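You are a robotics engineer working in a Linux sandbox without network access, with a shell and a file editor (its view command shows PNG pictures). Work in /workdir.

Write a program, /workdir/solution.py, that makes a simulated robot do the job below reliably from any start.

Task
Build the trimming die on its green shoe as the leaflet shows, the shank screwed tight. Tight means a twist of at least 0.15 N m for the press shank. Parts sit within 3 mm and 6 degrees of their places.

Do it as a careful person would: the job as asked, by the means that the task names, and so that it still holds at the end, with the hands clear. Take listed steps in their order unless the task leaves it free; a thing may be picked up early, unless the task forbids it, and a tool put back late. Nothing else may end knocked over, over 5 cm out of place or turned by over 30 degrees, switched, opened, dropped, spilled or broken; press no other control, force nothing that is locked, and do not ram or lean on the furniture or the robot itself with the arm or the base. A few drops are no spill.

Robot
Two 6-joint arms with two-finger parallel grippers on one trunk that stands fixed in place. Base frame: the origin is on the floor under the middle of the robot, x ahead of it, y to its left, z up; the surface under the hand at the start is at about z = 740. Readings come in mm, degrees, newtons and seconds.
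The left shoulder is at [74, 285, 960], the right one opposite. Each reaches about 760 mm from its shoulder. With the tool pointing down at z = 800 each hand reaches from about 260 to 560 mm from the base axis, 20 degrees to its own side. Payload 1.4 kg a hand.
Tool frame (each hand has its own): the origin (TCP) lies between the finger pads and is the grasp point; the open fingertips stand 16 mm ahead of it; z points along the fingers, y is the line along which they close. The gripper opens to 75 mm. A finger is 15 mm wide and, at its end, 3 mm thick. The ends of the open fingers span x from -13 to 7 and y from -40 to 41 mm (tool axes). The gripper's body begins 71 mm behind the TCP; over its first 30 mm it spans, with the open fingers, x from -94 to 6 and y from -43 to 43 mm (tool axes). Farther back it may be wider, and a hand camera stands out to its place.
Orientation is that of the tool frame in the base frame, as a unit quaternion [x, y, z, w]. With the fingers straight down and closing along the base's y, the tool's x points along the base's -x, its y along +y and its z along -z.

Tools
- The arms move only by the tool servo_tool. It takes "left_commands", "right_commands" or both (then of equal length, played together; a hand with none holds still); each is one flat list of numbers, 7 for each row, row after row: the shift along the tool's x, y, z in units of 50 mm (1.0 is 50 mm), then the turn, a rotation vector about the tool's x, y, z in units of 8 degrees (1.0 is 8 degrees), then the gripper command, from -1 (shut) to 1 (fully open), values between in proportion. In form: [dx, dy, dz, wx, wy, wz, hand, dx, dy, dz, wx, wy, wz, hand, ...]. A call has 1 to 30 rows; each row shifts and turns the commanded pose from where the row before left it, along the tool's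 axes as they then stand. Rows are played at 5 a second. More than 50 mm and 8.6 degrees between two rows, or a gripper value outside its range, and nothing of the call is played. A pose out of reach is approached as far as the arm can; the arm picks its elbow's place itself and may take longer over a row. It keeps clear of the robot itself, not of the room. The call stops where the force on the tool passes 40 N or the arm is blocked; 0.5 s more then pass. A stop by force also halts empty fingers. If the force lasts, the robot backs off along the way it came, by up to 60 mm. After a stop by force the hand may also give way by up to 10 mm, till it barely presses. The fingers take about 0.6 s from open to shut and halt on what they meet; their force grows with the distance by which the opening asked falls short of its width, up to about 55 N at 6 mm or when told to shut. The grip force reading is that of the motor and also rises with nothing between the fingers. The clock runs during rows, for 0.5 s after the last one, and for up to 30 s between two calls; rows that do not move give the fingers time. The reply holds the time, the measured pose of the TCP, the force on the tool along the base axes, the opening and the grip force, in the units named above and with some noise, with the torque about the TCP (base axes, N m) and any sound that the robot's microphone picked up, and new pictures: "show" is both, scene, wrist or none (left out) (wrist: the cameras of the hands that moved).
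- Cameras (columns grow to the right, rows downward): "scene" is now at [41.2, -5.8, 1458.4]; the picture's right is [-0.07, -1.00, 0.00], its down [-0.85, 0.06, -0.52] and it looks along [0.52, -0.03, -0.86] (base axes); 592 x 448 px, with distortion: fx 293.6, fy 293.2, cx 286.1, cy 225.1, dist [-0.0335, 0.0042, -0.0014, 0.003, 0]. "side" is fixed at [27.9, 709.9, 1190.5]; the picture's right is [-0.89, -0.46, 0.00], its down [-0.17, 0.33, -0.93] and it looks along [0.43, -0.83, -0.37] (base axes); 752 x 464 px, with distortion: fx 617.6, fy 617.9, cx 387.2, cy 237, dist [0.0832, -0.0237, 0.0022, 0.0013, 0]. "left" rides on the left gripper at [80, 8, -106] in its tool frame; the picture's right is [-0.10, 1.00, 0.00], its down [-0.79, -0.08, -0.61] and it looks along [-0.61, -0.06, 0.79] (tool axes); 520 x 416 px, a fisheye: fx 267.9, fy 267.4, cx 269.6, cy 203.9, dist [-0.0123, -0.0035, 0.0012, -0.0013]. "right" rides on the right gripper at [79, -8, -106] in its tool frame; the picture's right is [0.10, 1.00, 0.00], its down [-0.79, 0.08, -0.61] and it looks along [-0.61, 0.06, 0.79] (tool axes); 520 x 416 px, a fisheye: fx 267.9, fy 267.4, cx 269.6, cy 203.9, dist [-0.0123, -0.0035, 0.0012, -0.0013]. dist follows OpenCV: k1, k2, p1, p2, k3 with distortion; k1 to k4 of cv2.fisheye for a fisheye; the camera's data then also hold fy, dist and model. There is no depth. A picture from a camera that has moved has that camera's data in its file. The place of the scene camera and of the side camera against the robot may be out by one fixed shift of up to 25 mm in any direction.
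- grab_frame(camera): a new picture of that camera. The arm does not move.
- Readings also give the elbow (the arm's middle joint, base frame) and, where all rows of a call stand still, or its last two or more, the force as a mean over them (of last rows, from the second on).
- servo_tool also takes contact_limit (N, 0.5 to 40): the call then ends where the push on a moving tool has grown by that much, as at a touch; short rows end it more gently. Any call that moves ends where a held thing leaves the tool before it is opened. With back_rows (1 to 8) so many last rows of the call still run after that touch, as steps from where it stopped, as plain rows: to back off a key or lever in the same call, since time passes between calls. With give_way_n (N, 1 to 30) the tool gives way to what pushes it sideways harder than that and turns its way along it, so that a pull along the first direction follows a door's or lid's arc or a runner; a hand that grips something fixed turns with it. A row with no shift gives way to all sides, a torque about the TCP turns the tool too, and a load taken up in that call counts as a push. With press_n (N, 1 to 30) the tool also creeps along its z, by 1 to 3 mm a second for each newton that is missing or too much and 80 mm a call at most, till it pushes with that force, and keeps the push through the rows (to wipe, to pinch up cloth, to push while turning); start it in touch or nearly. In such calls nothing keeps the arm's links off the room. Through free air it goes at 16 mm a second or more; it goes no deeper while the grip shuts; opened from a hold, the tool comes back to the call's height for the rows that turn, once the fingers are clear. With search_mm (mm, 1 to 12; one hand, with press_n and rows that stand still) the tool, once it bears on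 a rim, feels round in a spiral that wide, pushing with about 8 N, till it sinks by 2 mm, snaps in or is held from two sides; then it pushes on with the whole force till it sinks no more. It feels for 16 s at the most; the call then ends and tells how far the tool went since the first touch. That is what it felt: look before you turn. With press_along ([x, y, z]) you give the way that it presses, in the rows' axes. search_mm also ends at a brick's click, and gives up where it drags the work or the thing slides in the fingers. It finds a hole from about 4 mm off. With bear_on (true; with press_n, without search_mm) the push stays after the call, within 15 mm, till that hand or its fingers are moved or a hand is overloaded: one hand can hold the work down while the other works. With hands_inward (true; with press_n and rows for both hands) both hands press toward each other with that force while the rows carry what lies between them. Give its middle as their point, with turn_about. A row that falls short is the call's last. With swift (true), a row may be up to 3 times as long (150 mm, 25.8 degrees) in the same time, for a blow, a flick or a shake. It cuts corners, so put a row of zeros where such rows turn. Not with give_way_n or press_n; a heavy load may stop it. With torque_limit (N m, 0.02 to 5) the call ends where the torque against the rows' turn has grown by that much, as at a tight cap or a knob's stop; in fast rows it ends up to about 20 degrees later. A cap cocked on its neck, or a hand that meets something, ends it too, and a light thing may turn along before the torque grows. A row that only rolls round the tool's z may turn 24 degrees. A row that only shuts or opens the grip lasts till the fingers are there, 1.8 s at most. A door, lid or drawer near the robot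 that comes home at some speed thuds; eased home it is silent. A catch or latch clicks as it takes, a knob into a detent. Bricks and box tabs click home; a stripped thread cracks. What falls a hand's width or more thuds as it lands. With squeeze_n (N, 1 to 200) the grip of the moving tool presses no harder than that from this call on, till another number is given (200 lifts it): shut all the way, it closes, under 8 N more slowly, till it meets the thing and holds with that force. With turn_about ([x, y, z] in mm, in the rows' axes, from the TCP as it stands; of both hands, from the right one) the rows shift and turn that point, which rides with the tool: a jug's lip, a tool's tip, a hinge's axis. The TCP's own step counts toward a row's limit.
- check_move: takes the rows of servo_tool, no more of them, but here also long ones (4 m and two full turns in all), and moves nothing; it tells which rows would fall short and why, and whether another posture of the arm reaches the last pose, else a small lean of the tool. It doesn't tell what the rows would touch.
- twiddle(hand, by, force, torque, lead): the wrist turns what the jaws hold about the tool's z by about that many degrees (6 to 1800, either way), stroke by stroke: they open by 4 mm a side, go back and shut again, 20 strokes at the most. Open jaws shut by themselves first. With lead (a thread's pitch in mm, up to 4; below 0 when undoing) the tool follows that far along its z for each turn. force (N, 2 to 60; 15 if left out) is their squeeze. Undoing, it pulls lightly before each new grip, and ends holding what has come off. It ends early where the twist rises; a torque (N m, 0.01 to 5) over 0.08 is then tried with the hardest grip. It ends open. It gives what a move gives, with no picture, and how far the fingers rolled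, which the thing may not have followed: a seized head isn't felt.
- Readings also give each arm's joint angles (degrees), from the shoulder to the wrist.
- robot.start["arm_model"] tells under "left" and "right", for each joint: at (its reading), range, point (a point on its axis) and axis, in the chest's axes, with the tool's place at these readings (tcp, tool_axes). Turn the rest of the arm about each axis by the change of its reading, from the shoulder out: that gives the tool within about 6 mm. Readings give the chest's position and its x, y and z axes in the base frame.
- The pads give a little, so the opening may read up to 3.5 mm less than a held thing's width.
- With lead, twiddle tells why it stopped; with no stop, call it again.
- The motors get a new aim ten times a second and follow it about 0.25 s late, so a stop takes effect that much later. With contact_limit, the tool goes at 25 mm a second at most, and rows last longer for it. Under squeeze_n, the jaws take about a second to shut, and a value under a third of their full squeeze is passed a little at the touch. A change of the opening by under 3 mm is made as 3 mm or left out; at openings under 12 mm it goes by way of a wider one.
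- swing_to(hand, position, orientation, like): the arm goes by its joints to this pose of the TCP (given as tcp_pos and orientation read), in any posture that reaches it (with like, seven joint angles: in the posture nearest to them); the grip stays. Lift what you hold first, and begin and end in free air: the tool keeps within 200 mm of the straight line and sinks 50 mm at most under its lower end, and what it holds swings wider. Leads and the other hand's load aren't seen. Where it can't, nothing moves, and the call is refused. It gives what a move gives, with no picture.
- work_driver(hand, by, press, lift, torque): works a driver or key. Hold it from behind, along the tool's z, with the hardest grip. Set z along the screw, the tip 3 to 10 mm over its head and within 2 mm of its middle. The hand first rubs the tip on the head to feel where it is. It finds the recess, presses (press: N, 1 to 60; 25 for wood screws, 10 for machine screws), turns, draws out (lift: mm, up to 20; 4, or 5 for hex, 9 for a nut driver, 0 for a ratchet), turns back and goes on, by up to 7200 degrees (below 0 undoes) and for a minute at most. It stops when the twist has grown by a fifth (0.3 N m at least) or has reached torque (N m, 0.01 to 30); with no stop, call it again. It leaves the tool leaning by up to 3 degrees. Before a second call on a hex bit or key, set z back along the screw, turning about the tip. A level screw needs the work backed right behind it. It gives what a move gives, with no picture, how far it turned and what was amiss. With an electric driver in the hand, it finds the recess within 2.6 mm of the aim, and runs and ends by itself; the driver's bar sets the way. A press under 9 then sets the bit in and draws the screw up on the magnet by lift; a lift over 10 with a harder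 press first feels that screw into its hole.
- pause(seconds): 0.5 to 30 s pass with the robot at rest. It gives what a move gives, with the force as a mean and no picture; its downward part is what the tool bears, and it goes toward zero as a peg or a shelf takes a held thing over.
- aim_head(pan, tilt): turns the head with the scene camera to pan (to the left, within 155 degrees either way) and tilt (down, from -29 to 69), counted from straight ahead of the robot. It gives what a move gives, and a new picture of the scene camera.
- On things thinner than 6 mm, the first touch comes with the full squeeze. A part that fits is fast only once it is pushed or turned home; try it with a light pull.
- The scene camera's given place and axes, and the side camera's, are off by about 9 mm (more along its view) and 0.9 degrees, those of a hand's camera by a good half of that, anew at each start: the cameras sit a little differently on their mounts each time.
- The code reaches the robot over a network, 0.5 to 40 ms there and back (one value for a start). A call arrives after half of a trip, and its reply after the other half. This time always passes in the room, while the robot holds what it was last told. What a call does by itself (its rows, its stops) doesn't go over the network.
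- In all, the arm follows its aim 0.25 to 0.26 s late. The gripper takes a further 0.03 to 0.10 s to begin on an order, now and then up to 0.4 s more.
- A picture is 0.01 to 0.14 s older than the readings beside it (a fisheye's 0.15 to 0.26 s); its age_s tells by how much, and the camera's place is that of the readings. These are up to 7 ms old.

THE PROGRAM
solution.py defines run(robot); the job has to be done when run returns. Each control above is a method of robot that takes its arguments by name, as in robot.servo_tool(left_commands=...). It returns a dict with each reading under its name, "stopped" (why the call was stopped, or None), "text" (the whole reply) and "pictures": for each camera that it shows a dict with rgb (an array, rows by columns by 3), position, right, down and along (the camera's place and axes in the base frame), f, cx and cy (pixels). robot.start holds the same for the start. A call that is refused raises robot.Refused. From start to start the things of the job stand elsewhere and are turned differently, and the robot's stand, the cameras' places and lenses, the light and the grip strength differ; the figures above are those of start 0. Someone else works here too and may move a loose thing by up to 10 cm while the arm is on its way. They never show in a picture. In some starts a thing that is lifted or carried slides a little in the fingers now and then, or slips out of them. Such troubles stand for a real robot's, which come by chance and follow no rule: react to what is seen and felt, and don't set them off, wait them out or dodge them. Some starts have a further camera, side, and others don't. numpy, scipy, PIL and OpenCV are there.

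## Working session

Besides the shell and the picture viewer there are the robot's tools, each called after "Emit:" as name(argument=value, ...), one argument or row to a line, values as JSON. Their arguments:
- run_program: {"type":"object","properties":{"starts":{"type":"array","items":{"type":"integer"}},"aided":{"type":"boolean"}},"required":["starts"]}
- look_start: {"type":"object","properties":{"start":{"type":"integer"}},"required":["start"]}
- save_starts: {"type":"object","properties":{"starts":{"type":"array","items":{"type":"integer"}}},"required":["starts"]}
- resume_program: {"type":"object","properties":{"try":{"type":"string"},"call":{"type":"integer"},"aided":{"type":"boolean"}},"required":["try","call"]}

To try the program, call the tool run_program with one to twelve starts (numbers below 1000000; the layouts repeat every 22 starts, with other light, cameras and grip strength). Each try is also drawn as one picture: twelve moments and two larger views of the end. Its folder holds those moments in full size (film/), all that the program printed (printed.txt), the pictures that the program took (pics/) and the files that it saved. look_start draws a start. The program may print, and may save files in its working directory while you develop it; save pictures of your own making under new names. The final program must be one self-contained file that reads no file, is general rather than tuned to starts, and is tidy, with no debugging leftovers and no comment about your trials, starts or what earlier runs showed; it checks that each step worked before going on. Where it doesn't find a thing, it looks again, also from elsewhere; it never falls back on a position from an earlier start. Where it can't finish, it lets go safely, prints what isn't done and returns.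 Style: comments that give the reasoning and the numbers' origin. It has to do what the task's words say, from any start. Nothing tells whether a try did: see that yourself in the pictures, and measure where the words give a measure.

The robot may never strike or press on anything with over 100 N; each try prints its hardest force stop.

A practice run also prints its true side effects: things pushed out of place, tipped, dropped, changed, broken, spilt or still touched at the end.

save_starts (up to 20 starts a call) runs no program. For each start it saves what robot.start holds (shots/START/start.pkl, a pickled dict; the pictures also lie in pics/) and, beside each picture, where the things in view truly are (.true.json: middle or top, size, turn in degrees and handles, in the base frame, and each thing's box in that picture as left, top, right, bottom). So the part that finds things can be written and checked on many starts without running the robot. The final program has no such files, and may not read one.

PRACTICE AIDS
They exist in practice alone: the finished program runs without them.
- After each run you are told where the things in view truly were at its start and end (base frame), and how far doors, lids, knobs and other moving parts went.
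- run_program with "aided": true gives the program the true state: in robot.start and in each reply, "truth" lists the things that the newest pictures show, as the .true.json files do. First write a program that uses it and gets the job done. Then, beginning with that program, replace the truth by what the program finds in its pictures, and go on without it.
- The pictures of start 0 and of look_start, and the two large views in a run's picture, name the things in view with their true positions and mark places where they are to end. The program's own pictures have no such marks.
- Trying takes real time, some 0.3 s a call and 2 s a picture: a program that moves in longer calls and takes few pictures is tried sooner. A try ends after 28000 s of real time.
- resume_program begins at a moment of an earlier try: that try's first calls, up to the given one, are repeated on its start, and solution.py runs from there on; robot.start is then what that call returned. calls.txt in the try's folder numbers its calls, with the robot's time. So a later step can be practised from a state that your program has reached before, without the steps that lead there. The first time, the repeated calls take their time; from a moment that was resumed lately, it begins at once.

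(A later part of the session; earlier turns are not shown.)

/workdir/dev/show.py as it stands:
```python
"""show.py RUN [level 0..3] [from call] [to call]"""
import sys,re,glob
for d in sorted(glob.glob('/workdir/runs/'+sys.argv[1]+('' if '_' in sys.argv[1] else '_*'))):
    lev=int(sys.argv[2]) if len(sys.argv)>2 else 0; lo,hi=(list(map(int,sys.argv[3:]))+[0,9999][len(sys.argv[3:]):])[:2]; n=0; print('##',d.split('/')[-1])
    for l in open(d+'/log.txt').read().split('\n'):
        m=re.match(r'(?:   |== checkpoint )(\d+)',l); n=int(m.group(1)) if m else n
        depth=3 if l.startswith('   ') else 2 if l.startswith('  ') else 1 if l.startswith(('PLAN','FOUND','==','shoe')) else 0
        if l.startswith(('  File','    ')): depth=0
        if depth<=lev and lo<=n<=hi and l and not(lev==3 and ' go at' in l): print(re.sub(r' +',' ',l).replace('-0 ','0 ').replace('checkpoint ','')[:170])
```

```bash
cd /workdir && cat src/b_vision.py
```

```text
# ---------------------------------------------------------------------------
# Shapes and their edges in a picture
# ---------------------------------------------------------------------------

SHARP, SMOOTH, RIM = 0, 1, 2  # a corner between two faces, a line on a round wall, a hole's rim


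def oval(a, b=None, x=0.0, y=0.0, start=0.0, end=360.0):
    t = np.radians(np.arange(start, end, math.copysign(10, end - start)))
    return np.c_[x + a * np.cos(t), y + (b or a) * np.sin(t)]


def oblong(x, y):
    return np.array([(x[0], y[0]), (x[1], y[0]), (x[1], y[1]), (x[0], y[1])], float)


def edge_rows(points, along, one, other, kind):
    """Edge samples: point, direction, the normals of the two faces that meet there, kind."""
    columns = [np.broadcast_to(c, np.shape(points)) for c in (points, along, one, other)]
    return np.c_[(*columns, np.full(len(points), kind))]


def prism(outline, z, hole=False, step=4.0):
    """The edge samples of an anticlockwise outline that is extruded over z = (low, high)."""
    corners = np.c_[outline, np.zeros(len(outline))]
    sides = np.roll(corners, -1, 0) - corners
    ends = np.cumsum(norm(sides))
    along = unit(sides)
    out = np.cross(along, UP) * (-1 if hole else 1)
    count = max(14, round(ends[-1] / step))
    s = (np.arange(count) + 0.5) * ends[-1] / count
    k = np.searchsorted(ends, s)
    points = corners[k] + sides[k] + along[k] * (s - ends[k])[:, None]
    rows = [edge_rows(points + UP * level, along[k], UP * facing, out[k], RIM if hole else SHARP)
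            for level, facing in zip(z, (-1, 1))]
    count = 0 if hole else round((z[1] - z[0]) / step)
    levels = z[0] + (np.arange(count) + 0.5) * (z[1] - z[0]) / max(count, 1)
    for i, corner in enumerate(corners):
        kind = SMOOTH if angle(out[i - 1], out[i]) < 35 else SHARP
        rows.append(edge_rows(corner + UP * levels[:, None], UP, out[i - 1], out[i], kind))
    return np.vstack(rows)


def turned(profile, bores=(0, 0)):
    """A turned part from its outline of (radius, z), bottom to top, and the bores in its two ends."""
    profile = np.array(profile, float)
    faces = np.vstack([(0, -1), unit(np.diff(profile, axis=0))[:, ::-1] * (1, -1), (0, 1)])
    around = lambda r, z, degrees: carry(rz(degrees), (r, 0, z))
    rows, solids = [], []
    for (r, z), one, other in zip(profile, faces, faces[1:]):
        t = np.linspace(0, 360, 2 * round(r), endpoint=False)
        rows.append(edge_rows(around(r, z, t), around(1, 0, t + 90), around(*one, t), around(*other, t), SHARP))
    for a, b, face in zip(profile, profile[1:], faces[1:]):
        if b[1] > a[1]:
            t, count = np.arange(0, 360, 10.0), math.ceil((b[1] - a[1]) / 3.5)
            solids.append(drum(min(a[0], b[0]), (a[1], b[1])))
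            rows += [edge_rows(around(*(a + (b - a) * (k + 0.5) / count), t), around(*unit(b - a), t),
                               around(*face, t - 5), around(*face, t + 5), SMOOTH) for k in range(count)]
    for r, z, facing in zip(bores, profile[[0, -1], 1], (-1, 1)):
        if r:
            t = np.arange(0, 360, 20.0)
            rows.append(edge_rows(around(r, z, t), around(1, 0, t + 90), UP * facing, around(-1, 0, t), RIM))
    return Shape(rows, solids)


class Shape:
    def __init__(self, edges, solids):
        self.edges, self.solids = np.vstack(edges), np.reshape(solids, (-1, FACES, 4))

    def seen_from(self, eye):
        """The samples that face an eye (in the shape's frame), and which of them are outline."""
        e = self.edges
        sight = unit(eye - e[:, :3])
        one, other = (sight * e[:, 6:9]).sum(1) > 0, (sight * e[:, 9:12]).sum(1) > 0
        seen = np.choose(e[:, 12].astype(int), [one | other, one != other, one])
        seen[seen] = ~hidden(self.solids, eye, e[seen, :3])
        return e[seen], ((one != other) & (e[:, 12] != RIM))[seen]


class Shot:
    """A picture, its lens and its camera's pose T (x to the right, y down, z along the view)."""

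    def __init__(self, picture, T=None):
        self.picture, self.rgb = picture, picture["rgb"]
        self.focus = np.array([picture["f"], picture.get("fy", picture["f"])])
        self.centre = np.array([picture["cx"], picture["cy"]])
        self.dist = np.asarray(picture.get("dist", np.zeros(5)), float)
        self.fisheye = picture.get("model") == "fisheye"
        axes = np.c_[picture["right"], picture["down"], picture["along"]]
        self.T = pose(Rotation.from_matrix(axes).as_matrix(), picture["position"]) if T is None else T
        self.free = np.zeros(self.rgb.shape[:2], np.uint8)  # pixels that show the room
        self.free[3:-3, 3:-3] = 1
        self.fields = {}

    def lens(self, P):
        k = self.dist
        if self.fisheye:
            r = np.hypot(P[..., 0], P[..., 1]) + 1e-9
            t = np.arctan2(r, P[..., 2])
            s = np.minimum(t * t, 2.0)
            m = P[..., :2] * (t * (1 + s * (k[0] + s * (k[1] + s * (k[2] + s * k[3])))) / r)[..., None]
        else:
            m = P[..., :2] / np.maximum(P[..., 2:], 1e-3)
            s = np.minimum((m * m).sum(-1, keepdims=True), 3.0)
            m = m * (1 + s * (k[0] + s * (k[1] + s * k[4])) + 2 * m @ k[3:1:-1, None]) + s * k[3:1:-1]
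        return m * self.focus + self.centre

    def pixel(self, points):
        return self.lens(carry(inv(self.T), points))

    def shows(self, points):
        u, v = np.clip(np.round(self.pixel(points)), 0, np.array(self.free.shape[::-1]) - 1).astype(int).T
        return self.free[v, u] > 0

    def ray(self, uv):
        """Directions in the room for pixels, by iterating the lens."""
        m = (np.asarray(uv, float) - self.centre) / self.focus
        guess = m.copy()
        for _ in range(6):
            t = norm(guess)[..., None] + 1e-9
            v = np.concatenate([guess * np.sin(t) / t, np.cos(t)] if self.fisheye else [guess, t / t], -1)
            guess += m - (self.lens(v) - self.centre) / self.focus
        return unit(v) @ self.T[:3, :3].T

    def on_level(self, uv, z):
        v = self.ray(uv)
        return self.T[:3, 3] + v * ((z - self.T[2, 3]) / v[..., 2])[..., None]

    def ignore(self, solids):
        """Takes what shows some solids, or anything in front of them, out of the shot."""
        rows, columns = self.free.shape
        uv = np.stack(np.meshgrid(np.arange(1.5, columns, 4), np.arange(1.5, rows, 4)), -1)
        eye = self.T[:3, 3]
        covered = hidden(solids, eye, eye + 1500 * self.ray(uv.reshape(-1, 2)), grow=4).reshape(uv.shape[:2])
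        self.free[cv2.resize(covered.astype(np.float32), (columns, rows)) > 0.2] = 0
        self.fields.clear()

    def field(self, blur):
        """Edge direction as (cos 2a, sin 2a), times a strength that saturates at 3 % a pixel."""
        if blur not in self.fields:
            if blur:
                self.fields[blur] = cv2.GaussianBlur(self.field(0), (0, 0), blur)
            else:
                light = np.log(cv2.GaussianBlur(self.rgb.astype(np.float32), (0, 0), 0.8) + 25)
                gx, gy = cv2.Sobel(light, -1, 1, 0) / 8, cv2.Sobel(light, -1, 0, 1) / 8
                xx, yy, xy = (np.einsum("ijk,ijk->ij", a, b) for a, b in ((gx, gx), (gy, gy), (gx, gy)))
                self.fields[0] = np.dstack([xx - yy, 2 * xy]) * (self.free / (xx + yy + 0.03 ** 2))[..., None]
        return self.fields[blur]

    def agreement(self, uv, normals, blur):
        """1 where the picture has an edge with that normal, -1 where it has one across it."""
        f, x, y = sample(self.field(blur), uv), normals[..., 0], normals[..., 1]
        return f[..., 0] * (x * x - y * y) + f[..., 1] * 2 * x * y

    def nearest_edges(self, uv, normals, reach):
        """Along each normal: the offset of the best edge within reach (pixels), and its contrast."""
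        offsets = np.arange(-reach - 1, reach + 1.01, 0.5)
        line = uv[:, None] + normals[:, None] * offsets[:, None]
        along = (normals[:, ::-1] * (-1, 1))[:, None]
        profile = np.mean([sample(self.rgb, line + k * along) for k in (-1, 0, 1)], 0, np.float32)
        profile /= profile.mean(1, keepdims=True) + 25
        slope, offsets = norm(profile[:, 2:] - profile[:, :-2]), offsets[1:-1]
        before, here, after = slope[:, :-2], slope[:, 1:-1], slope[:, 2:]
        peaks = np.where((here >= before) & (here > after), here, 0)
        k = (np.sqrt(peaks) * np.exp(-0.8 * (offsets[1:-1] / reach) ** 2)).argmax(1)
        a, b, c, peak = (v[np.arange(len(uv)), k] for v in (before, here, after, peaks))
        return offsets[k + 1] + np.clip((a - c) / (4 * (a - 2 * b + c) - 1e-9), -0.5, 0.5), peak


def sample(image, uv):
    uv = np.asarray(uv, np.float32)
    if not uv.size:
        return np.zeros(uv.shape[:-1] + image.shape[2:], image.dtype)
    grid = uv.reshape(-1, uv.shape[-2], 2)
    return cv2.remap(image, grid, None, cv2.INTER_LINEAR).reshape(uv.shape[:-1] + image.shape[2:])


class Sight:
    """The edges of a shape at pose T as a shot would show them, less what is covered."""

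    def __init__(self, shot, shape, T, blockers=()):
        self.shot, eye = shot, shot.T[:3, 3]
        edges, outline = shape.seen_from(carry(inv(T), eye))
        points = carry(T, edges[:, :3])
        seen = shot.shows(points)
        seen[seen] = ~hidden(in_the_way(blockers, eye, points), eye, points[seen], grow=1.0)
        self.edges, self.outline = edges[seen], outline[seen]
        self.place(T)

    def project(self, T, every=1):
        """Pixels and outward normals of the samples, for a pose or a stack of poses."""
        e, to_camera = self.edges[::every], inv(self.shot.T) @ T
        uv = self.shot.lens(carry(to_camera, e[:, :3]))
        along = unit(self.shot.lens(carry(to_camera, e[:, :3] + e[:, 3:6])) - uv)
        return uv, along[..., ::-1] * (1, -1)

    def place(self, T):
        """Also works out how far each sample moves along its normal for a step of the shape."""
        self.T, points = T, self.edges[:, :3]
        self.uv, normals = self.project(T)
        nudged = self.shot.pixel(carry(T, points + 0.1 * np.eye(3)[:, None]))
        gradient = ((nudged - self.uv) * normals).sum(-1).T / 0.1
        outward = self.edges[:, 9:12] + self.edges[:, 6:9] * (self.edges[:, 12:13] != RIM)
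        sign = np.where((gradient * outward).sum(1, keepdims=True) < 0, -1, 1)
        self.normals, self.slopes = normals * sign, np.c_[gradient, np.cross(points, gradient)] * sign


def in_the_way(solids, eye, points):
    """Those solids that come near the lines from the eye to a bunch of points."""
    if not len(solids) or not len(points):
        return ()
    middle = points.mean(0)
    line = np.linspace(middle, eye, 24)
    apart = (solids[..., :3] @ line.T + solids[..., 3:]).max(1).min(1)
    return solids[apart < norm(points - middle).max() + norm(eye - middle) / 46 + 2]


def spread(*sigmas):
    """The covariance of a step, from three sigmas in mm and three in degrees."""
    return np.diag((np.array(sigmas) * np.repeat([1, np.pi / 180], 3)) ** 2 + 1e-12)


def steps_poses(d):
    T = shift(*d[:, :3].T)
    T[:, :3, :3] = Rotation.from_rotvec(d[:, 3:]).as_matrix()
    return T


class Fit:
    """A shape fitted to the edges in some shots, beginning with a pose T that is as uncertain as cov.

    What the pictures tell is also kept as rows @ step = values with unit noise, where step leads
    from T to the true pose; a Kalman filter takes it in that form.
    """

    def __init__(self, shots, shape, T, cov, blockers=()):
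        self.T, self.score, self.count = T, 0.0, 0
        self.rows, self.values = np.zeros((0, 6)), np.zeros(0)
        seen = lambda T: [s for s in (Sight(shot, shape, T, blockers) for shot in shots) if len(s.edges) >= 10]
        sights = seen(T)
        for step in self.first_guesses(sights, cov) if sights else ():
            self.refine(seen(T @ step_pose(step)), T, cov, step)

    @staticmethod
    def first_guesses(sights, cov):
        """Tries poses about 2 pixels apart, out to 2.5 sigma, on the blurred edge fields."""
        root, slopes = np.linalg.cholesky(cov + 1e-12 * np.eye(6)), np.vstack([s.slopes for s in sights])
        _, pixels, ways = np.linalg.svd(slopes @ root / math.sqrt(len(slopes)), full_matrices=False)
        if pixels[0] < 0.8:
            return [np.zeros(6)]
        count = int(np.clip(np.prod(np.maximum(2.5 * pixels, 1)), 40, 6000))
        tries = np.random.default_rng(0).uniform(-2.5, 2.5, (count, 6)) * (pixels > 0.4)
        tries[0] = 0
        steps = tries @ ways @ root.T
        poses, blur = sights[0].T @ steps_poses(steps), 1.5 if count < 6000 else 2.5
        every = max(1, len(slopes) // (50 + 20 * len(sights)))
        scores = np.hstack([s.shot.agreement(*s.project(poses, every), blur) for s in sights]).mean(1)
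        scores -= 0.004 * (tries ** 2).sum(1)
        best = []
        for _ in range(2 + count // 2000):
            k = scores.argmax()
            best.append(steps[k])
            scores[norm((tries - tries[k]) * pixels) < 2] = -9
        return best

    def refine(self, sights, T, cov, step):
        if not sights:
            return
        # Neighbouring samples share their errors: count no more than 60 a shot, at 0.35 pixels.
        trust = np.concatenate([np.full(len(s.edges), min(1.0, 60 / len(s.edges))) for s in sights]) / 0.35 ** 2
        prior = np.linalg.inv(cov + 1e-12 * np.eye(6))
        for reach in (4, 3, 2, 2):
            offsets, contrast = np.hstack([s.shot.nearest_edges(s.uv, s.normals, reach) for s in sights])
            J = np.vstack([s.slopes for s in sights])
            wanted = offsets + J @ step
            for tolerance in (0.6 * reach, 0.4 * reach, 0.3 * reach):
                weights = trust * np.clip(contrast / 0.06, 0, 1) ** 2 / (1 + ((wanted - J @ step) / tolerance) ** 2) ** 2
                step = np.linalg.solve((J.T * weights) @ J + prior, (J.T * weights) @ wanted)
            for sight in sights:
                sight.place(T @ step_pose(step))
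        near = np.exp(-(wanted - J @ step) ** 2) * (contrast > 0)
        score = np.mean(near * np.maximum(np.hstack([s.shot.agreement(s.uv, s.normals, 0) for s in sights]), 0))
        score -= 0.002 * step @ prior @ step
        if score > self.score:
            factor = np.linalg.qr(np.c_[J, wanted] * np.sqrt(weights)[:, None], mode="r")[:6]
            self.rows, self.values = factor[:, :6], factor[:, 6]
            self.T, self.score, self.count, self.sights = sights[0].T, score, len(J), sights


def kalman(P, H, values, noise):
    """The correction of a state with covariance P, its new covariance, and the surprise (chi squared)."""
    S = H @ P @ H.T + noise
    gain = np.linalg.solve(S, H @ P).T
    P = P - gain @ H @ P
    return gain @ values, (P + P.T) / 2, values @ np.linalg.solve(S, values)


def in_frame(T, cov):
    """A covariance that is given along the room's axes, restated along those of pose T."""
    turn = step_in(inv(moved_to(T, 0)))
    return turn @ cov @ turn.T
```

View /workdir/start0/pics/000_scene.png

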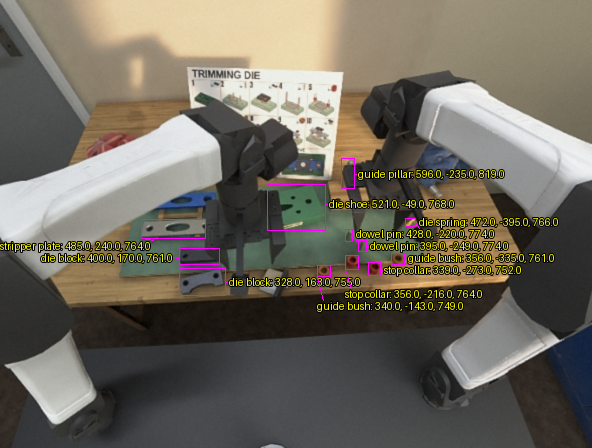

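```bash
cd /workdir && python3 dev/show.py 029_start12 3 60 175 | head -90; cat dev/harness.py
```

```text
## 029_start12
FOUND plate 1.05[571 298 765]t1
FOUND stripper 1.03[481 297 765]t1e8
FOUND collar 1.10[362 -134 765]t0e5 1.06[522 -102 766]t1e7
FOUND spring 0.98[431 -320 768]t1e6 0.90[555 -394 755]t1e8
FOUND bush 0.91[319 -2 750]t1e5 0.84[385 -347 763]t1e6
FOUND punch 0.74[334 -217 768]t0
FOUND block 0.94[332 88 757]t12e5 0.92[359 414 763]t1e9
FOUND shank 0.62[372 -296 767]t90
FOUND pillar 0.89[597 -178 817]t0e8 0.81[598 -278 818]t0e7
FOUND pin 0.82[571 -103 774]t1e7 0.81[447 -104 775]t1e6 0.80[330 -314 764]t1e5 0.63[608 -376 763]t1e8
shoe [528.7 36.9 90.6]
== 71 pin t=131
PLAN pin r cost 11 at [447 -104 775] tilt 1 grip [-5 0 24] pitch 36/36 seat
 fit pick pin pic 1 shoe 0.81/210 score 0.64/53 moved [-0.6 0.4 -0.1 -0.8 -0.2 0.4] TRUE[-1.0 1.7 -1.0] tilt 0/1
 74 r pick at [-148.9 102.1 33.1] miss [0.8 2.2 0.2 0.2 -0.1 0.2] load 0 F [-2 -1 1] gap 23.8 
 75 r pick at [-143.2 88.0 16.2] miss [0.0 -0.2 0.9 -0.4 0.2 0.1] load 0 F [-1 0 2] gap 23.8 
 shut gap 10.4 of 12.0 []
 77 r pick at [-142.9 82.2 36.4] miss [-1.9 -1.2 0.4 -0.3 0.4 -0.2] load 0 F [-1 0 -3] gap 10.4 
 fit lifted pin pic 2 shoe 0.78/237 score 0.57/32 moved [-0.3 0.4 0.9 0.3 -0.1 0.1] TRUE[-1.1 1.6 -1.3] tilt 1/1
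 held lifted pin TRUE[-1.5 1.4 -0.4] tilt 1/2
 fit check_hold pin pic 3 shoe 0.79/251 score 0.66/34 moved [0.5 -0.3 0.2 -0.7 -0.1 0.1] TRUE[-0.7 0.5 -0.7] tilt 2/1
 held check_hold pin TRUE[-0.4 1.0 -0.5] tilt 2/0
 fit check_hold pin pic 4 shoe 0.79/251 score 0.65/34 moved [-0.1 0.6 0.6 -2.2 -1.1 0.1] TRUE[0.2 1.1 -1.1] tilt 2/2
 held check_hold pin TRUE[-0.4 1.0 -0.5] tilt 2/0
 hold step [0.0 0.0 0.0 0.0 0.0 0.0]
 81 r seek at [-37.7 26.7 28.3] miss [0.3 1.7 -1.7 0.3 0 -0.2] load 0 F [0 0 1] gap 10.4 
 82 r seek at [-37.4 26.1 20.7] miss [0.6 1.1 -0.3 0.1 0 0.1] load 0 F [2 1 1] gap 10.4 
 83 r seek at [-37.6 25.8 20.2] miss [0.4 0.8 0.2 0.1 -0.1 0.1] load -3 F [-2 0 4] gap 10.4 
 84 r seek at [-37.5 25.9 20.0] miss [0.5 0.9 0 0.2 -0.2 0.3] load -11 F [0 0 9] gap 10.4 
 85 r seek at [-38.4 23.2 29.5] miss [0.5 -0.2 -0.5 0 0.0 -0.1] load 0 F [-1 -1 -2] gap 10.4 
 86 r seek at [-37.9 22.2 22.7] miss [1.0 -1.2 1.7 -0.4 -0.1 0.1] load 0 F [1 1 3] gap 10.4 
 87 r seek at [-37.8 22.1 22.5] miss [1.1 -1.3 2.5 -0.2 -0.3 0.2] load -3 F [0 1 5] gap 10.4 
 88 r seek at [-37.5 22.2 22.6] miss [1.3 -1.1 2.6 -0.4 -0.2 0.3] load -11 F [-1 -1 13] gap 10.4 
 89 r seek at [-41.7 26.9 26.4] miss [-1.9 1.4 -3.6 0.5 0.4 0] load 0 F [1 1 -2] gap 10.4 
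 90 r seek at [-39.6 24.8 21.4] miss [0.2 -0.6 0.4 0.1 0.1 0.0] load 0 F [0 0 0] gap 10.4 
 91 r seek at [-38.4 25.2 20.1] miss [1.4 -0.3 0.1 -0.1 -0.1 0] load -3 F [-1 -1 3] gap 10.4 
 92 r seek at [-38.3 26.1 16.9] miss [1.5 0.6 -3.1 0 -0.3 -0.1] load -11 F [0 1 10] gap 10.4 
 93 r lower at [-38.0 25.1 15.4] miss [0.5 -0.1 20.6 -0.3 -0.5 -0.2] load -1 F [-5 -3 10] gap 10.4 
 94 r lower at [-37.7 24.6 16.8] miss [0.7 -0.6 7.4 -0.3 -0.5 -0.1] load -7 F [-3 -2 9] gap 10.4 
 95 r lower at [-37.3 25.3 16.2] miss [1.1 0.1 5.4 -0.4 0.0 -0.1] load -13 F [-2 -1 13] gap 10.4 
 96 r lower at [-37.1 25.3 11.2] miss [1.4 0.0 1.0 -0.2 0.1 0.1] load -18 F [-1 0 18] gap 10.4 
 97 r lower at [-37.1 25.6 7.6] miss [1.4 0.4 2.4 -0.2 0 0.1] load -18 F [-1 0 18] gap 10.4 
 98 r lower at [-36.9 25.4 4.0] miss [1.5 0.2 2.4 -0.1 0.0 0.1] load -18 F [-1 1 18] gap 10.4 
 99 r lower at [-37.4 25.8 1.7] miss [1.1 0.5 3.8 -0.1 0.0 0.1] load -18 F [0 -1 18] gap 10.4 
 100 r lower at [-37.7 26.3 0.7] miss [0.8 1.0 4.9 -0.1 0.1 0.1] load -18 F [-1 0 19] gap 10.4 
 101 r lower at [-38.1 25.0 2.1] miss [0.4 -0.2 1.5 -0.2 -0.3 0] load -1 F [-2 -1 -4] gap 10.4 
 left 8.1
 102 r let_go at [-39.5 28.1 28.1] miss [0.9 -0.8 1.0 -0.2 -0.3 0.1] load 0 F [0 0 -2] gap 23.5 
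 103 r let_go at [-52.7 52.5 63.6] miss [0.5 1.2 -0.5 0.0 -0.2 0.4] load 0 F [3 2 -0] gap 23.5 
 fit check_seat pin pic 5 shoe 0.76/234 score 0.45/31 moved [-0.3 0.2 -0.1 -0.6 -0.6 0.0] TRUE[-0.2 0.6 -1.1] tilt 2/1
 107 r press_home at [-37.9 26.3 45.2] miss [0.0 1.4 -2.8 0.5 0.0 0.3] load 0 F [-2 0 2] gap 2.9 
 108 r press_home at [-38.0 25.2 41.6] miss [-0.1 0.3 1.7 0.1 0.3 -0.3] load 0 F [0 0 2] gap 2.9 
 109 r press_home at [-37.7 25.3 41.2] miss [0.3 0.4 1.6 0.0 0.2 0.1] load -4 F [3 2 9] gap 2.9 
 110 r press_home at [-37.5 25.5 41.2] miss [0.5 0.6 2.0 -0.1 0.1 0.2] load -10 F [-1 0 13] gap 2.9 
 111 r press_home at [-37.1 25.3 40.9] miss [0.8 0.4 1.8 -0.1 -0.2 0.2] load -16 F [-3 -2 17] gap 2.9 
 112 r press_home at [-37.6 26.7 35.9] miss [0.4 1.8 -3.0 0.2 -0.1 0.3] load -21 F [-1 1 20] gap 2.9 
 113 r press_home at [-37.6 26.6 34.4] miss [0.3 1.7 0.4 0.2 -0.1 0] load -21 F [-1 -1 21] gap 2.9 
 114 r press_home at [-37.5 26.8 33.8] miss [0.4 1.9 1.4 0.2 -0.1 0.0] load -25 F [-1 0 26] gap 2.9 
 115 r press_home at [-37.5 27.3 31.3] miss [0.4 2.4 -0.5 0.4 0.1 0.1] load -29 F [-2 -1 29] gap 2.9 
 116 r press_home at [-37.5 27.4 31.1] miss [0.4 2.5 1.3 0.3 -0.1 0.1] load -29 F [-2 0 31] gap 2.9 
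 117 r press_home at [-38.7 26.8 33.6] miss [-0.8 1.9 12.5 0.1 -0.1 -0.2] load -2 F [-3 -2 8] gap 2.9 
 118 r press_home at [-39.2 24.3 67.5] miss [-1.3 -0.6 0.7 -0.2 0.0 0.0] load 0 F [-1 0 -2] gap 2.9 
 pressed 1.8
 fit check_seat pin pic 6 shoe 0.76/240 score 0.42/28 moved [0.0 0.1 -2.1 -0.4 -0.3 0] TRUE[-0.3 0.3 0.3] tilt 1/1
== 119 pin t=227
PLAN pin r cost 11 at [330 -314 764] tilt 1 grip [-5 0 24] pitch 36/36 seat
 fit pick pin pic 7 shoe 0.59/114 score 0.50/53 moved [-0.9 0.1 0.3 1.3 -1.3 0.7] TRUE[-3.4 4.0 -2.6] tilt 0/1
 122 r pick at [-367.0 209.7 22.8] miss [-0.8 -0.7 0.2 -0.3 0.1 0] load 0 F [-3 1 1] gap 24.1 
 123 r pick at [-355.6 206.5 4.3] miss [-1.2 1.9 -0.7 0.2 -0.3 -0.1] load 0 F [0 -2 0] gap 24.1 
 shut gap 10.4 of 12.0 []
 125 r pick at [-347.9 204.0 25.0] miss [1.3 0.5 -0.6 0.3 0.0 -0.1] load 0 F [1 0 -3] gap 10.4 
 fit lifted pin pic 8 shoe 0.59/70 score 0.46/31 moved [-0.2 -0.3 -0.6 -0.8 -1.4 0.1] TRUE[-3.1 4.3 -2.3] tilt 0/3
 held lifted pin TRUE[-2.9 4.1 -2.9] tilt 0/1
 fit check_hold pin pic 9 shoe 0.78/212 score 0.62/33 moved [0.4 -1.0 -0.7 -0.5 0.2 0.0] TRUE[0.2 -0.7 -0.8] tilt 1/1
 held check_hold pin TRUE[1.2 -0.2 -1.4] tilt 1/1
 fit check_hold pin pic 10 shoe 0.78/212 score 0.64/33 moved [1.0 -2.0 -1.2 0.9 1.0 0.0] TRUE[-0.8 -1.3 -0.3] tilt 1/1
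 held check_hold pin TRUE[1.2 -0.2 -1.4] tilt 1/1
 hold step [0.0 0.0 0.0 0.0 0.0 0.0]
 129 r seek at [-39.8 -20.7 27.6] miss [-1.8 4.3 -2.4 0.4 0.2 -0.1] load 0 F [1 0 0] gap 10.4 
 130 r seek at [-38.4 -26.4 23.0] miss [-0.4 -1.4 2.0 -0.3 0.1 0.3] load 0 F [-3 -1 1] gap 10.4 
 131 r seek at [-38.0 -24.3 20.8] miss [0.0 0.7 0.8 0.2 0.0 0.3] load -3 F [1 0 4] gap 10.4 
 132 r seek at [-37.5 -24.0 18.5] miss [0.5 1.0 -1.5 0.1 0.2 0.2] load -11 F [1 0 11] gap 10.4 
 133 r seek at [-39.7 -23.4 19.3] miss [-1.4 0.3 -10.7 0.5 0.2 -0.2] load 0 F [1 2 -8] gap 10.4 
 134 r seek at [-39.1 -23.3 18.9] miss [-0.9 0.4 -2.1 0.4 0.1 -0.1] load 0 F [5 2 -0] gap 10.4 
 135 r seek at [-39.0 -23.0 18.9] miss [-0.8 0.7 -1.1 0.2 0.0 -0.1] load -3 F [4 1 3] gap 10.4 
 136 r seek at [-38.7 -22.6 18.8] miss [-0.4 1.1 -1.2 0.1 0.1 0.0] load -11 F [-1 0 10] gap 10.4 
 137 r seek at [-41.1 -20.1 20.4] miss [-4.2 5.8 -9.6 1.2 1.0 -0.3] load 0 F [-5 -3 -9] gap 10.4 
 138 r seek at [-40.9 -20.3 19.7] miss [-4.1 5.6 -1.3 1.6 0.6 -0.2] load 0 F [-4 -1 -0] gap 10.4 
 139 r seek at [-40.2 -20.7 19.5] miss [-3.3 5.2 -0.5 1.1 0.9 0.2] load -3 F [-1 0 5] gap 10.4 
import os
os.environ['OPENBLAS_NUM_THREADS']='1'
import pickle, glob, time, traceback, sys, numpy as np, cv2
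np.set_printoptions(precision=2,suppress=True,linewidth=200)
LOG=None
def log(*a):
    global LOG
    if LOG is None: LOG=open('log.txt','w')
    print(*a,file=LOG,flush=True)
def strip(r):
    r=dict(r); r['pictures']={c:{k:v for k,v in p.items() if k!='rgb'} for c,p in r.get('pictures',{}).items()}; return r
class Rec:
    def __init__(s,robot):
        s.robot=robot; s.start=robot.start; s.Refused=robot.Refused; s.n=0; s.f=open('log.pkl','wb'); s.last=robot.start
        pickle.dump(('start',{},robot.start),s.f)
    def __getattr__(s,name):
        if name.startswith('_'): raise AttributeError(name)
        def call(**k):
            r=getattr(s.robot,name)(**k); s.n+=1
            if 'clock' in r: s.last=r
            pickle.dump((name,k,strip(r)),s.f); s.f.flush(); return r
        return call
def records(folder):
    f=open(folder+'/log.pkl','rb'); out=[]
    try:
        while True: out.append(pickle.load(f))
    except (EOFError,pickle.UnpicklingError): pass
    files={c:[p for p in sorted(glob.glob(f'{folder}/pics/*_{c}.png'),key=lambda p:int(os.path.basename(p).split('_')[0])) if not os.path.basename(p).startswith('000_')] for c in('left','right','scene','side')}
    need={c:sum(c in r['pictures'] for n,k,r in out[1:]) for c in files}
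    for c in files: files[c]=files[c][len(files[c])-need[c]:]
    for n,k,r in out[1:]:
        for c,p in r['pictures'].items(): p['file']=files[c].pop(0)
    return out
def rgb(p):
    p=dict(p)
    if 'rgb' not in p: p['rgb']=cv2.imread(p['file'])[:,:,::-1].copy()
    return p
class Done(BaseException): pass
class Replay:
    class Refused(Exception): pass
    def __init__(s,folder,n=0):
        s.L=records(folder); s.start=s.L[0][2]; s.n=n; s.last=s.start
    def __getattr__(s,name):
        if name.startswith('_'): raise AttributeError(name)
        def call(**k):
            s.n+=1
            if s.n>=len(s.L) or s.L[s.n][0]!=name: raise Done('%d %s'%(s.n,name))
            r=dict(s.L[s.n][2]); r['pictures']={c:rgb(p) for c,p in r['pictures'].items()}
            if 'clock' in r: s.last=r
            return r
        return call
def run(robot,main):
    r=Rec(robot)
    try: main(r)
    except Exception: log(traceback.format_exc()); print(traceback.format_exc()[-150:])
    print('calls',r.n,'clock',r.last['clock'],'cpu %.0f'%time.process_time(),'MB',__import__('resource').getrusage(0).ru_maxrss//1024)Exception ignored on flushing sys.stdout:
BrokenPipeError: [Errno 32] Broken pipe
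```

```bash
cd /workdir && python3 dev/show.py 029_start12 3 139 260 | cut -c1-125 | head -120
```

```text
## 029_start12
 139 r seek at [-40.2 -20.7 19.5] miss [-3.3 5.2 -0.5 1.1 0.9 0.2] load -3 F [-1 0 5] gap 10.4 
 140 r seek at [-39.7 -20.7 18.4] miss [-2.8 5.2 -1.6 1.0 0.9 0.2] load -11 F [-2 0 11] gap 10.4 
 141 r seek at [-40.7 -21.3 19.0] miss [-5.9 8.1 -11.0 1.9 1.1 0.1] load 0 F [-3 -2 -2] gap 10.4 
 142 r seek at [-40.0 -20.9 18.5] miss [-5.2 8.4 -2.5 1.8 1.2 0.0] load 0 F [-4 -3 1] gap 10.4 
 143 r seek at [-39.8 -21.1 18.4] miss [-4.9 8.3 -1.6 1.7 1.3 0] load -3 F [-4 -3 5] gap 10.4 
 144 r seek at [-39.1 -21.2 18.2] miss [-4.2 8.2 -1.8 1.7 1.1 0.1] load -11 F [-2 -1 13] gap 10.4 
 145 r seek at [-40.3 -21.8 18.4] miss [-7.0 10.6 -11.6 2.5 1.3 -0.1] load 0 F [-6 -4 -0] gap 10.4 
 146 r seek at [-40.1 -21.9 18.6] miss [-6.8 10.5 -2.4 2.4 1.4 -0.2] load 0 F [-3 -3 2] gap 10.4 
 147 r seek at [-39.6 -21.7 18.1] miss [-6.3 10.7 -1.9 2.1 1.4 -0.2] load -3 F [-2 -1 8] gap 10.4 
 148 r seek at [-39.3 -22.2 18.3] miss [-6.0 10.2 -1.7 2.2 1.0 0] load -11 F [-4 -2 13] gap 10.4 
 149 r seek at [-39.5 -22.4 18.9] miss [-8.2 12.5 -11.1 3.0 1.7 -0.2] load 0 F [-6 -4 -0] gap 10.4 
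 150 r seek at [-39.0 -23.1 18.0] miss [-7.8 11.8 -3.0 2.5 1.8 -0.4] load 0 F [0 -1 5] gap 10.4 
 151 r seek at [-38.6 -23.5 17.9] miss [-7.3 11.4 -2.1 2.3 1.4 -0.3] load -3 F [0 0 8] gap 10.4 
 152 r seek at [-38.0 -23.9 17.9] miss [-6.7 11.0 -2.1 2.5 1.1 0.1] load -11 F [-4 -1 13] gap 10.4 
 153 r seek at [-38.7 -24.5 18.7] miss [-8.7 12.6 -11.3 3.0 1.9 0.1] load 0 F [-5 -3 0] gap 10.4 
 154 r seek at [-38.3 -24.5 17.9] miss [-8.2 12.7 -3.1 2.9 1.9 0] load 0 F [-3 -3 5] gap 10.4 
 155 r seek at [-37.7 -24.7 17.9] miss [-7.7 12.5 -2.1 2.6 1.8 0] load -3 F [-2 -2 8] gap 10.4 
 156 r seek at [-37.3 -25.0 17.6] miss [-7.2 12.1 -2.4 2.7 1.4 0.1] load -11 F [-5 -1 13] gap 10.4 
 157 r seek at [-38.4 -25.4 18.2] miss [-8.0 14.0 -11.8 3.2 1.6 -0.1] load 0 F [-6 -4 -1] gap 10.4 
 158 r seek at [-37.7 -25.6 17.5] miss [-7.3 13.7 -3.5 2.9 1.7 -0.2] load 0 F [-2 -1 6] gap 10.4 
 159 r seek at [-37.4 -26.1 17.7] miss [-7.1 13.3 -2.3 2.8 1.7 0.1] load -3 F [-5 -3 4] gap 10.4 
 160 r seek at [-36.0 -26.7 17.7] miss [-5.7 12.6 -2.3 2.6 1.4 0.3] load -11 F [-1 0 14] gap 10.4 
 161 r seek at [-38.0 -27.0 18.0] miss [-5.4 13.0 -12.0 2.7 1.2 0.3] load 0 F [0 0 -5] gap 10.4 
 162 r seek at [-37.6 -27.1 17.4] miss [-5.0 12.9 -3.6 2.8 1.3 0.3] load 0 F [-7 -3 2] gap 10.4 
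 163 r seek at [-37.4 -27.4 17.1] miss [-4.9 12.6 -2.9 2.6 1.3 0.4] load -3 F [-4 0 7] gap 10.4 
 164 r lower at [-36.8 -26.7 16.1] miss [0.9 -0.6 21.0 -0.6 -0.5 0] load -1 F [0 0 6] gap 10.4 
 165 r lower at [-36.0 -26.9 17.0] miss [1.7 -0.8 6.9 -0.7 -0.3 0.1] load -7 F [-1 -2 8] gap 10.4 
 166 r lower at [-36.4 -26.6 16.7] miss [1.3 -0.5 5.7 -0.4 -0.1 0.0] load -13 F [-3 -1 12] gap 10.4 
 167 r lower at [-36.0 -26.3 14.6] miss [1.7 -0.1 3.9 -0.1 -0.4 0.2] load -18 F [-1 0 19] gap 10.4 
 168 r lower at [-36.6 -25.7 12.8] miss [1.2 0.4 4.2 -0.1 -0.3 0.1] load -18 F [-2 0 20] gap 10.4 
 169 r lower at [-37.7 -26.9 14.7] miss [0.0 -0.8 1.9 -0.4 -0.6 -0.3] load -1 F [-1 0 -4] gap 10.4 
 left 20.7
 170 r let_go at [-41.3 -23.6 40.9] miss [0.0 -2.7 2.7 -0.6 -0.3 -0.4] load 0 F [2 2 -1] gap 23.5 
 171 r let_go at [-57.1 1.4 77.2] miss [-2.3 1.1 0.6 0.0 0 -0.3] load 0 F [3 3 -2] gap 23.5 
 fit check_seat pin pic 11 shoe 0.81/216 score 0.48/37 moved [-0.1 -0.2 -1.1 0.3 -0.1 0] TRUE[0.3 0.8 -1.6] tilt 4/0
 175 r press_home at [-39.2 -23.4 59.0] miss [0 -0.5 -1.3 0.0 0 0] load 0 F [1 0 1] gap 3.2 
 176 r press_home at [-39.4 -23.7 53.4] miss [-0.2 -0.8 1.0 0.1 -0.3 -0.2] load 0 F [0 0 0] gap 3.2 
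 177 r press_home at [-39.1 -23.2 52.3] miss [0.1 -0.3 1.0 -0.1 0.2 -0.1] load -4 F [-4 -2 5] gap 3.2 
 178 r press_home at [-38.8 -23.4 52.2] miss [0.4 -0.4 1.8 -0.1 0 0.1] load -10 F [-2 -1 11] gap 3.2 
 179 r press_home at [-38.9 -22.7 51.6] miss [0.3 0.3 1.4 0.1 -0.1 0.2] load -16 F [0 1 18] gap 3.2 
 180 r press_home at [-41.3 -17.1 46.9] miss [-2.1 5.9 -2.7 1.5 0.6 0.2] load -21 F [-3 1 21] gap 3.2 
 181 r press_home at [-41.8 -16.4 45.5] miss [-2.6 6.6 0.6 1.5 0.6 0.2] load -21 F [-2 -1 22] gap 3.2 
 182 r press_home at [-41.5 -16.1 42.4] miss [-2.3 6.9 -1.2 1.5 0.5 0.4] load -25 F [-2 0 26] gap 3.2 
 183 r press_home at [-40.2 -18.1 33.4] miss [-1.0 4.9 -7.0 1.5 0.4 -0.3] load -25 F [1 1 24] gap 3.5 
 184 r press_home at [-40.4 -17.9 32.2] miss [-1.2 5.1 0.8 1.3 0.2 -0.3] load -25 F [-3 -1 24] gap 3.5 
 185 r press_home at [-44.0 -16.9 31.4] miss [-4.8 6.1 7.6 1.2 0.6 -0.6] load -2 F [-6 -3 2] gap 3.2 
 186 r press_home at [-38.2 -23.0 70.4] miss [1.0 0.0 3.8 0 -0.2 0.1] load 0 F [2 1 -1] gap 3.2 
 pressed 0.0
 fit check_seat pin pic 12 shoe 0.77/208 score 0.47/27 moved [-0.2 0.3 0.2 -0.8 -0.1 0] TRUE[-1.1 -0.1 -0.2] tilt 1/1
== 187 pin t=343
PLAN pin r cost 11 at [571 -103 774] tilt 1 grip [-5 0 24] pitch 36/36 seat
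 fit pick pin pic 13 shoe 0.82/220 score 0.60/54 moved [-0.5 1.2 0.4 -0.6 -0.5 0.5] TRUE[-1.7 -0.1 -0.5] tilt 0/1
 190 r pick at [-146.6 -19.8 30.4] miss [-1.0 1.6 -2.0 0.3 0.2 -0.1] load 0 F [-3 0 0] gap 24.1 
 191 r pick at [-142.5 -35.1 16.4] miss [-0.7 -0.9 1.5 -0.3 -0.2 0.1] load 0 F [-2 0 0] gap 24.1 
 shut gap 10.4 of 12.0 []
 193 r pick at [-141.4 -39.0 34.2] miss [-0.5 0.3 -1.3 0.2 0.1 0.0] load 0 F [0 0 -2] gap 10.4 
 fit lifted pin pic 14 shoe 0.82/210 score 0.73/33 moved [0.2 -0.3 0.3 -1.1 -0.5 0.1] TRUE[-1.8 0 -1.3] tilt 0/2
 held lifted pin TRUE[-1.5 0.1 -1.0] tilt 0/1
 fit check_hold pin pic 15 shoe 0.80/163 score 0.53/33 moved [0.4 -0.2 0.1 -0.6 -0.7 0.0] TRUE[-0.1 0.9 -1.0] tilt 1/1
 held check_hold pin TRUE[0.0 1.3 -0.8] tilt 1/0
 fit check_hold pin pic 16 shoe 0.80/163 score 0.48/34 moved [4.3 -3.7 -1.6 5.9 6.2 0.1] TRUE[-3.6 -3.0 0.8] tilt 1/9
 held check_hold pin TRUE[0.0 1.3 -0.8] tilt 1/0
 hold step [0.0 0.0 0.0 0.0 0.0 0.0]
 197 r seek at [38.2 25.5 30.5] miss [0.2 0.5 0.5 0.0 0.2 0.3] load 0 F [0 0 1] gap 10.4 
 198 r seek at [37.6 24.8 21.4] miss [-0.4 -0.2 0.4 -0.1 0.0 -0.2] load 0 F [-4 -2 0] gap 10.4 
 199 r seek at [37.4 25.4 19.3] miss [-0.6 0.4 -0.7 0.1 0.1 -0.2] load -3 F [-1 0 2] gap 10.4 
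 200 r seek at [37.9 26.0 18.0] miss [-0.1 1.0 -2.0 0.3 -0.1 0.2] load -11 F [-2 -1 9] gap 10.4 
 201 r seek at [36.2 25.8 17.9] miss [-2.5 1.7 -12.1 0.3 0.6 -0.2] load 0 F [-2 -1 -8] gap 10.4 
 202 r seek at [36.6 25.8 17.4] miss [-2.1 1.7 -3.6 0.3 0.5 0.0] load 0 F [0 1 -5] gap 10.4 
 203 r seek at [36.7 25.9 17.3] miss [-2.0 1.8 -2.7 0.3 0.6 0.0] load -3 F [-1 0 -2] gap 10.4 
 204 r lower at [39.3 23.8 14.9] miss [1.9 -1.7 19.6 -0.2 -0.5 0.0] load -1 F [-2 -1 9] gap 10.4 
 205 r lower at [40.7 22.7 14.4] miss [3.3 -2.7 21.4 -0.7 -0.9 -0.1] load -1 F [-2 -2 10] gap 10.4 
 206 r lower at [41.0 22.7 15.6] miss [3.7 -2.8 7.2 -0.8 -0.6 0.0] load -7 F [-1 -2 8] gap 10.4 
 207 r lower at [41.2 23.5 15.3] miss [3.9 -2.0 5.7 -0.7 -0.6 0.1] load -13 F [-2 0 14] gap 10.4 
 208 r lower at [41.4 23.5 13.5] miss [4.0 -2.0 4.2 -0.7 -0.6 0.2] load -18 F [-2 0 18] gap 10.4 
 209 r lower at [39.6 22.6 13.9] miss [2.3 -2.8 0.3 -0.6 -0.5 0.0] load -1 F [1 3 -6] gap 10.4 
 left 19.9
 210 r let_go at [37.6 24.0 42.4] miss [1.0 -1.7 3.2 -0.4 -0.1 0.3] load 0 F [2 2 -1] gap 23.5 
 211 r let_go at [17.8 42.5 78.2] miss [-0.4 -0.9 0.1 -0.1 -0.1 0.2] load 0 F [4 4 -1] gap 23.5 
 fit check_seat pin pic 17 shoe 0.79/165 score 0.47/39 moved [-0.3 -0.2 1.8 0.4 -0.1 0] TRUE[1.2 2.6 -1.6] tilt 7/0
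 215 r press_home at [36.4 26.7 59.7] miss [-0.1 -0.1 0.2 0.2 -0.1 -0.1] load 0 F [0 0 1] gap 2.9 
 216 r press_home at [37.7 26.7 53.8] miss [1.2 -0.1 2.3 0.1 -0.3 -0.1] load 0 F [-1 -2 3] gap 2.9 
 217 r press_home at [38.3 26.8 53.6] miss [1.8 0 1.8 -0.1 -0.1 0.0] load -4 F [2 2 9] gap 2.9 
 218 r press_home at [38.4 26.7 53.4] miss [1.9 -0.1 1.8 -0.4 -0.1 0.3] load -10 F [1 1 13] gap 3.2 
 219 r press_home at [35.7 27.5 51.7] miss [-0.8 0.6 0.3 -0.1 0.1 0.2] load -16 F [1 1 18] gap 3.2 
 220 r press_home at [32.6 32.5 45.6] miss [-3.9 5.6 -4.2 1.3 1.0 0.2] load -21 F [-3 -1 20] gap 3.2 
 221 r press_home at [32.4 32.9 42.7] miss [-4.1 6.1 -0.8 1.6 1.0 0.2] load -21 F [-2 -1 22] gap 3.2 
 222 r press_home at [32.8 33.2 40.0] miss [-3.7 6.4 -0.7 1.5 0.9 0.1] load -21 F [-1 -1 21] gap 3.2 
 223 r press_home at [33.3 32.3 33.3] miss [-3.2 5.5 -4.7 1.5 0.8 0.1] load -21 F [-2 1 20] gap 3.2 
 224 r press_home at [33.1 32.8 31.0] miss [-3.4 5.9 -0.3 1.5 0.8 0.1] load -21 F [-2 0 23] gap 3.2 
 225 r press_home at [33.7 31.8 32.4] miss [-2.8 4.9 2.7 1.2 0.6 0.0] load -21 F [-3 -3 24] gap 3.2 
 226 r press_home at [33.5 32.9 29.7] miss [-3.0 6.1 -0.6 1.3 0.6 0.1] load -25 F [-2 -1 25] gap 3.2 
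 227 r press_home at [33.5 32.7 29.8] miss [-3.0 5.9 0.2 1.5 0.8 0.1] load -25 F [-3 -2 25] gap 3.2 
 228 r press_home at [32.4 31.2 32.2] miss [-4.1 4.4 10.8 0.9 0.4 -0.3] load -2 F [1 1 5] gap 3.2 
 229 r press_home at [37.6 25.0 72.9] miss [1.1 -1.8 6.3 -0.7 -0.2 0.4] load 0 F [-1 0 -1] gap 2.9 
 pressed 0.5
 fit check_seat pin pic 18 shoe 0.84/168 score 0.52/26 moved [0.1 -0.2 -1.2 -0.3 0.1 0] TRUE[0.2 0.2 0.6] tilt 2/0
== 230 pin t=406
PLAN pin r cost 12 at [608 -376 763] tilt 1 grip [-5 0 24] pitch 42/42 seat
 fit pick pin pic 19 shoe 0.00/0x score 0.52/48 moved [1.7 1.1 0 -0.7 0.8 0.9] TRUE[-5.2 -1.7 -1.0] tilt 0/1
 233 r pick at [-410.1 -53.1 17.2] miss [2.0 0.0 -1.8 0.4 0 0.0] load 0 F [-3 1 1] gap 24.1 
 234 r pick at [-411.1 -66.8 1.0] miss [1.1 1.2 -1.8 0.3 0.0 0.2] load 0 F [-3 0 1] gap 24.1 
 shut gap 10.7 of 12.0 []
 236 r pick at [-411.3 -72.6 23.0] miss [0.0 1.0 -0.9 0.0 0.1 0.1] load 0 F [0 0 -2] gap 10.4 
 fit lifted pin pic 20 shoe 0.00/0x score 0.74/32 moved [0.1 -0.7 1.2 -0.2 0.0 0.1] TRUE[-4.9 -0.7 -1.2] tilt 0/1
 held lifted pin TRUE[-4.2 -0.5 0] tilt 0/1
 fit check_hold pin pic 21 shoe 0.75/139 score 0.63/33 moved [1.0 -1.4 0.2 -0.7 -0.9 0] TRUE[-0.1 -0.3 -0.6] tilt 1/1
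 held check_hold pin TRUE[1.4 0.8 -0.4] tilt 1/0
 fit check_hold pin pic 22 shoe 0.75/139 score 0.62/34 moved [1.2 -1.6 0.1 -1.2 -1.1 0.0] TRUE[-0.2 -0.4 -0.5] tilt 1/1
 held check_hold pin TRUE[1.4 0.8 -0.4] tilt 1/0
 hold step [0.0 0.0 0.0 0.0 0.0 0.0]
 240 r seek at [38.2 -24.2 29.8] miss [0.2 0.8 -0.2 0 -0.1 -0.1] load 0 F [0 0 2] gap 10.7 
 241 r seek at [38.4 -25.3 22.0] miss [0.4 -0.3 1.0 -0.3 0.0 0.2] load 0 F [3 4 1] gap 10.7 
 242 r seek at [37.8 -24.5 19.2] miss [-0.2 0.5 -0.8 -0.1 0.1 0] load -3 F [-2 -1 5] gap 10.7 
 243 r seek at [38.1 -23.7 16.4] miss [0.1 1.3 -3.6 0.5 0 0.2] load -11 F [-2 -2 10] gap 10.7 
 244 r lower at [40.3 -28.0 14.0] miss [2.2 -3.2 19.6 -1.0 -0.7 -0.3] load -1 F [-3 -1 9] gap 10.7 
 245 r lower at [40.7 -28.2 13.8] miss [2.5 -3.4 20.8 -1.2 -0.7 0.1] load -1 F [-4 -4 7] gap 10.7 
 246 r lower at [41.1 -28.5 14.9] miss [2.9 -3.8 7.0 -1.0 -0.3 0.1] load -7 F [-2 1 9] gap 10.7 
 247 r lower at [41.0 -28.2 13.9] miss [2.8 -3.4 5.0 -0.7 -0.7 0.1] load -13 F [0 1 15] gap 10.7 
```

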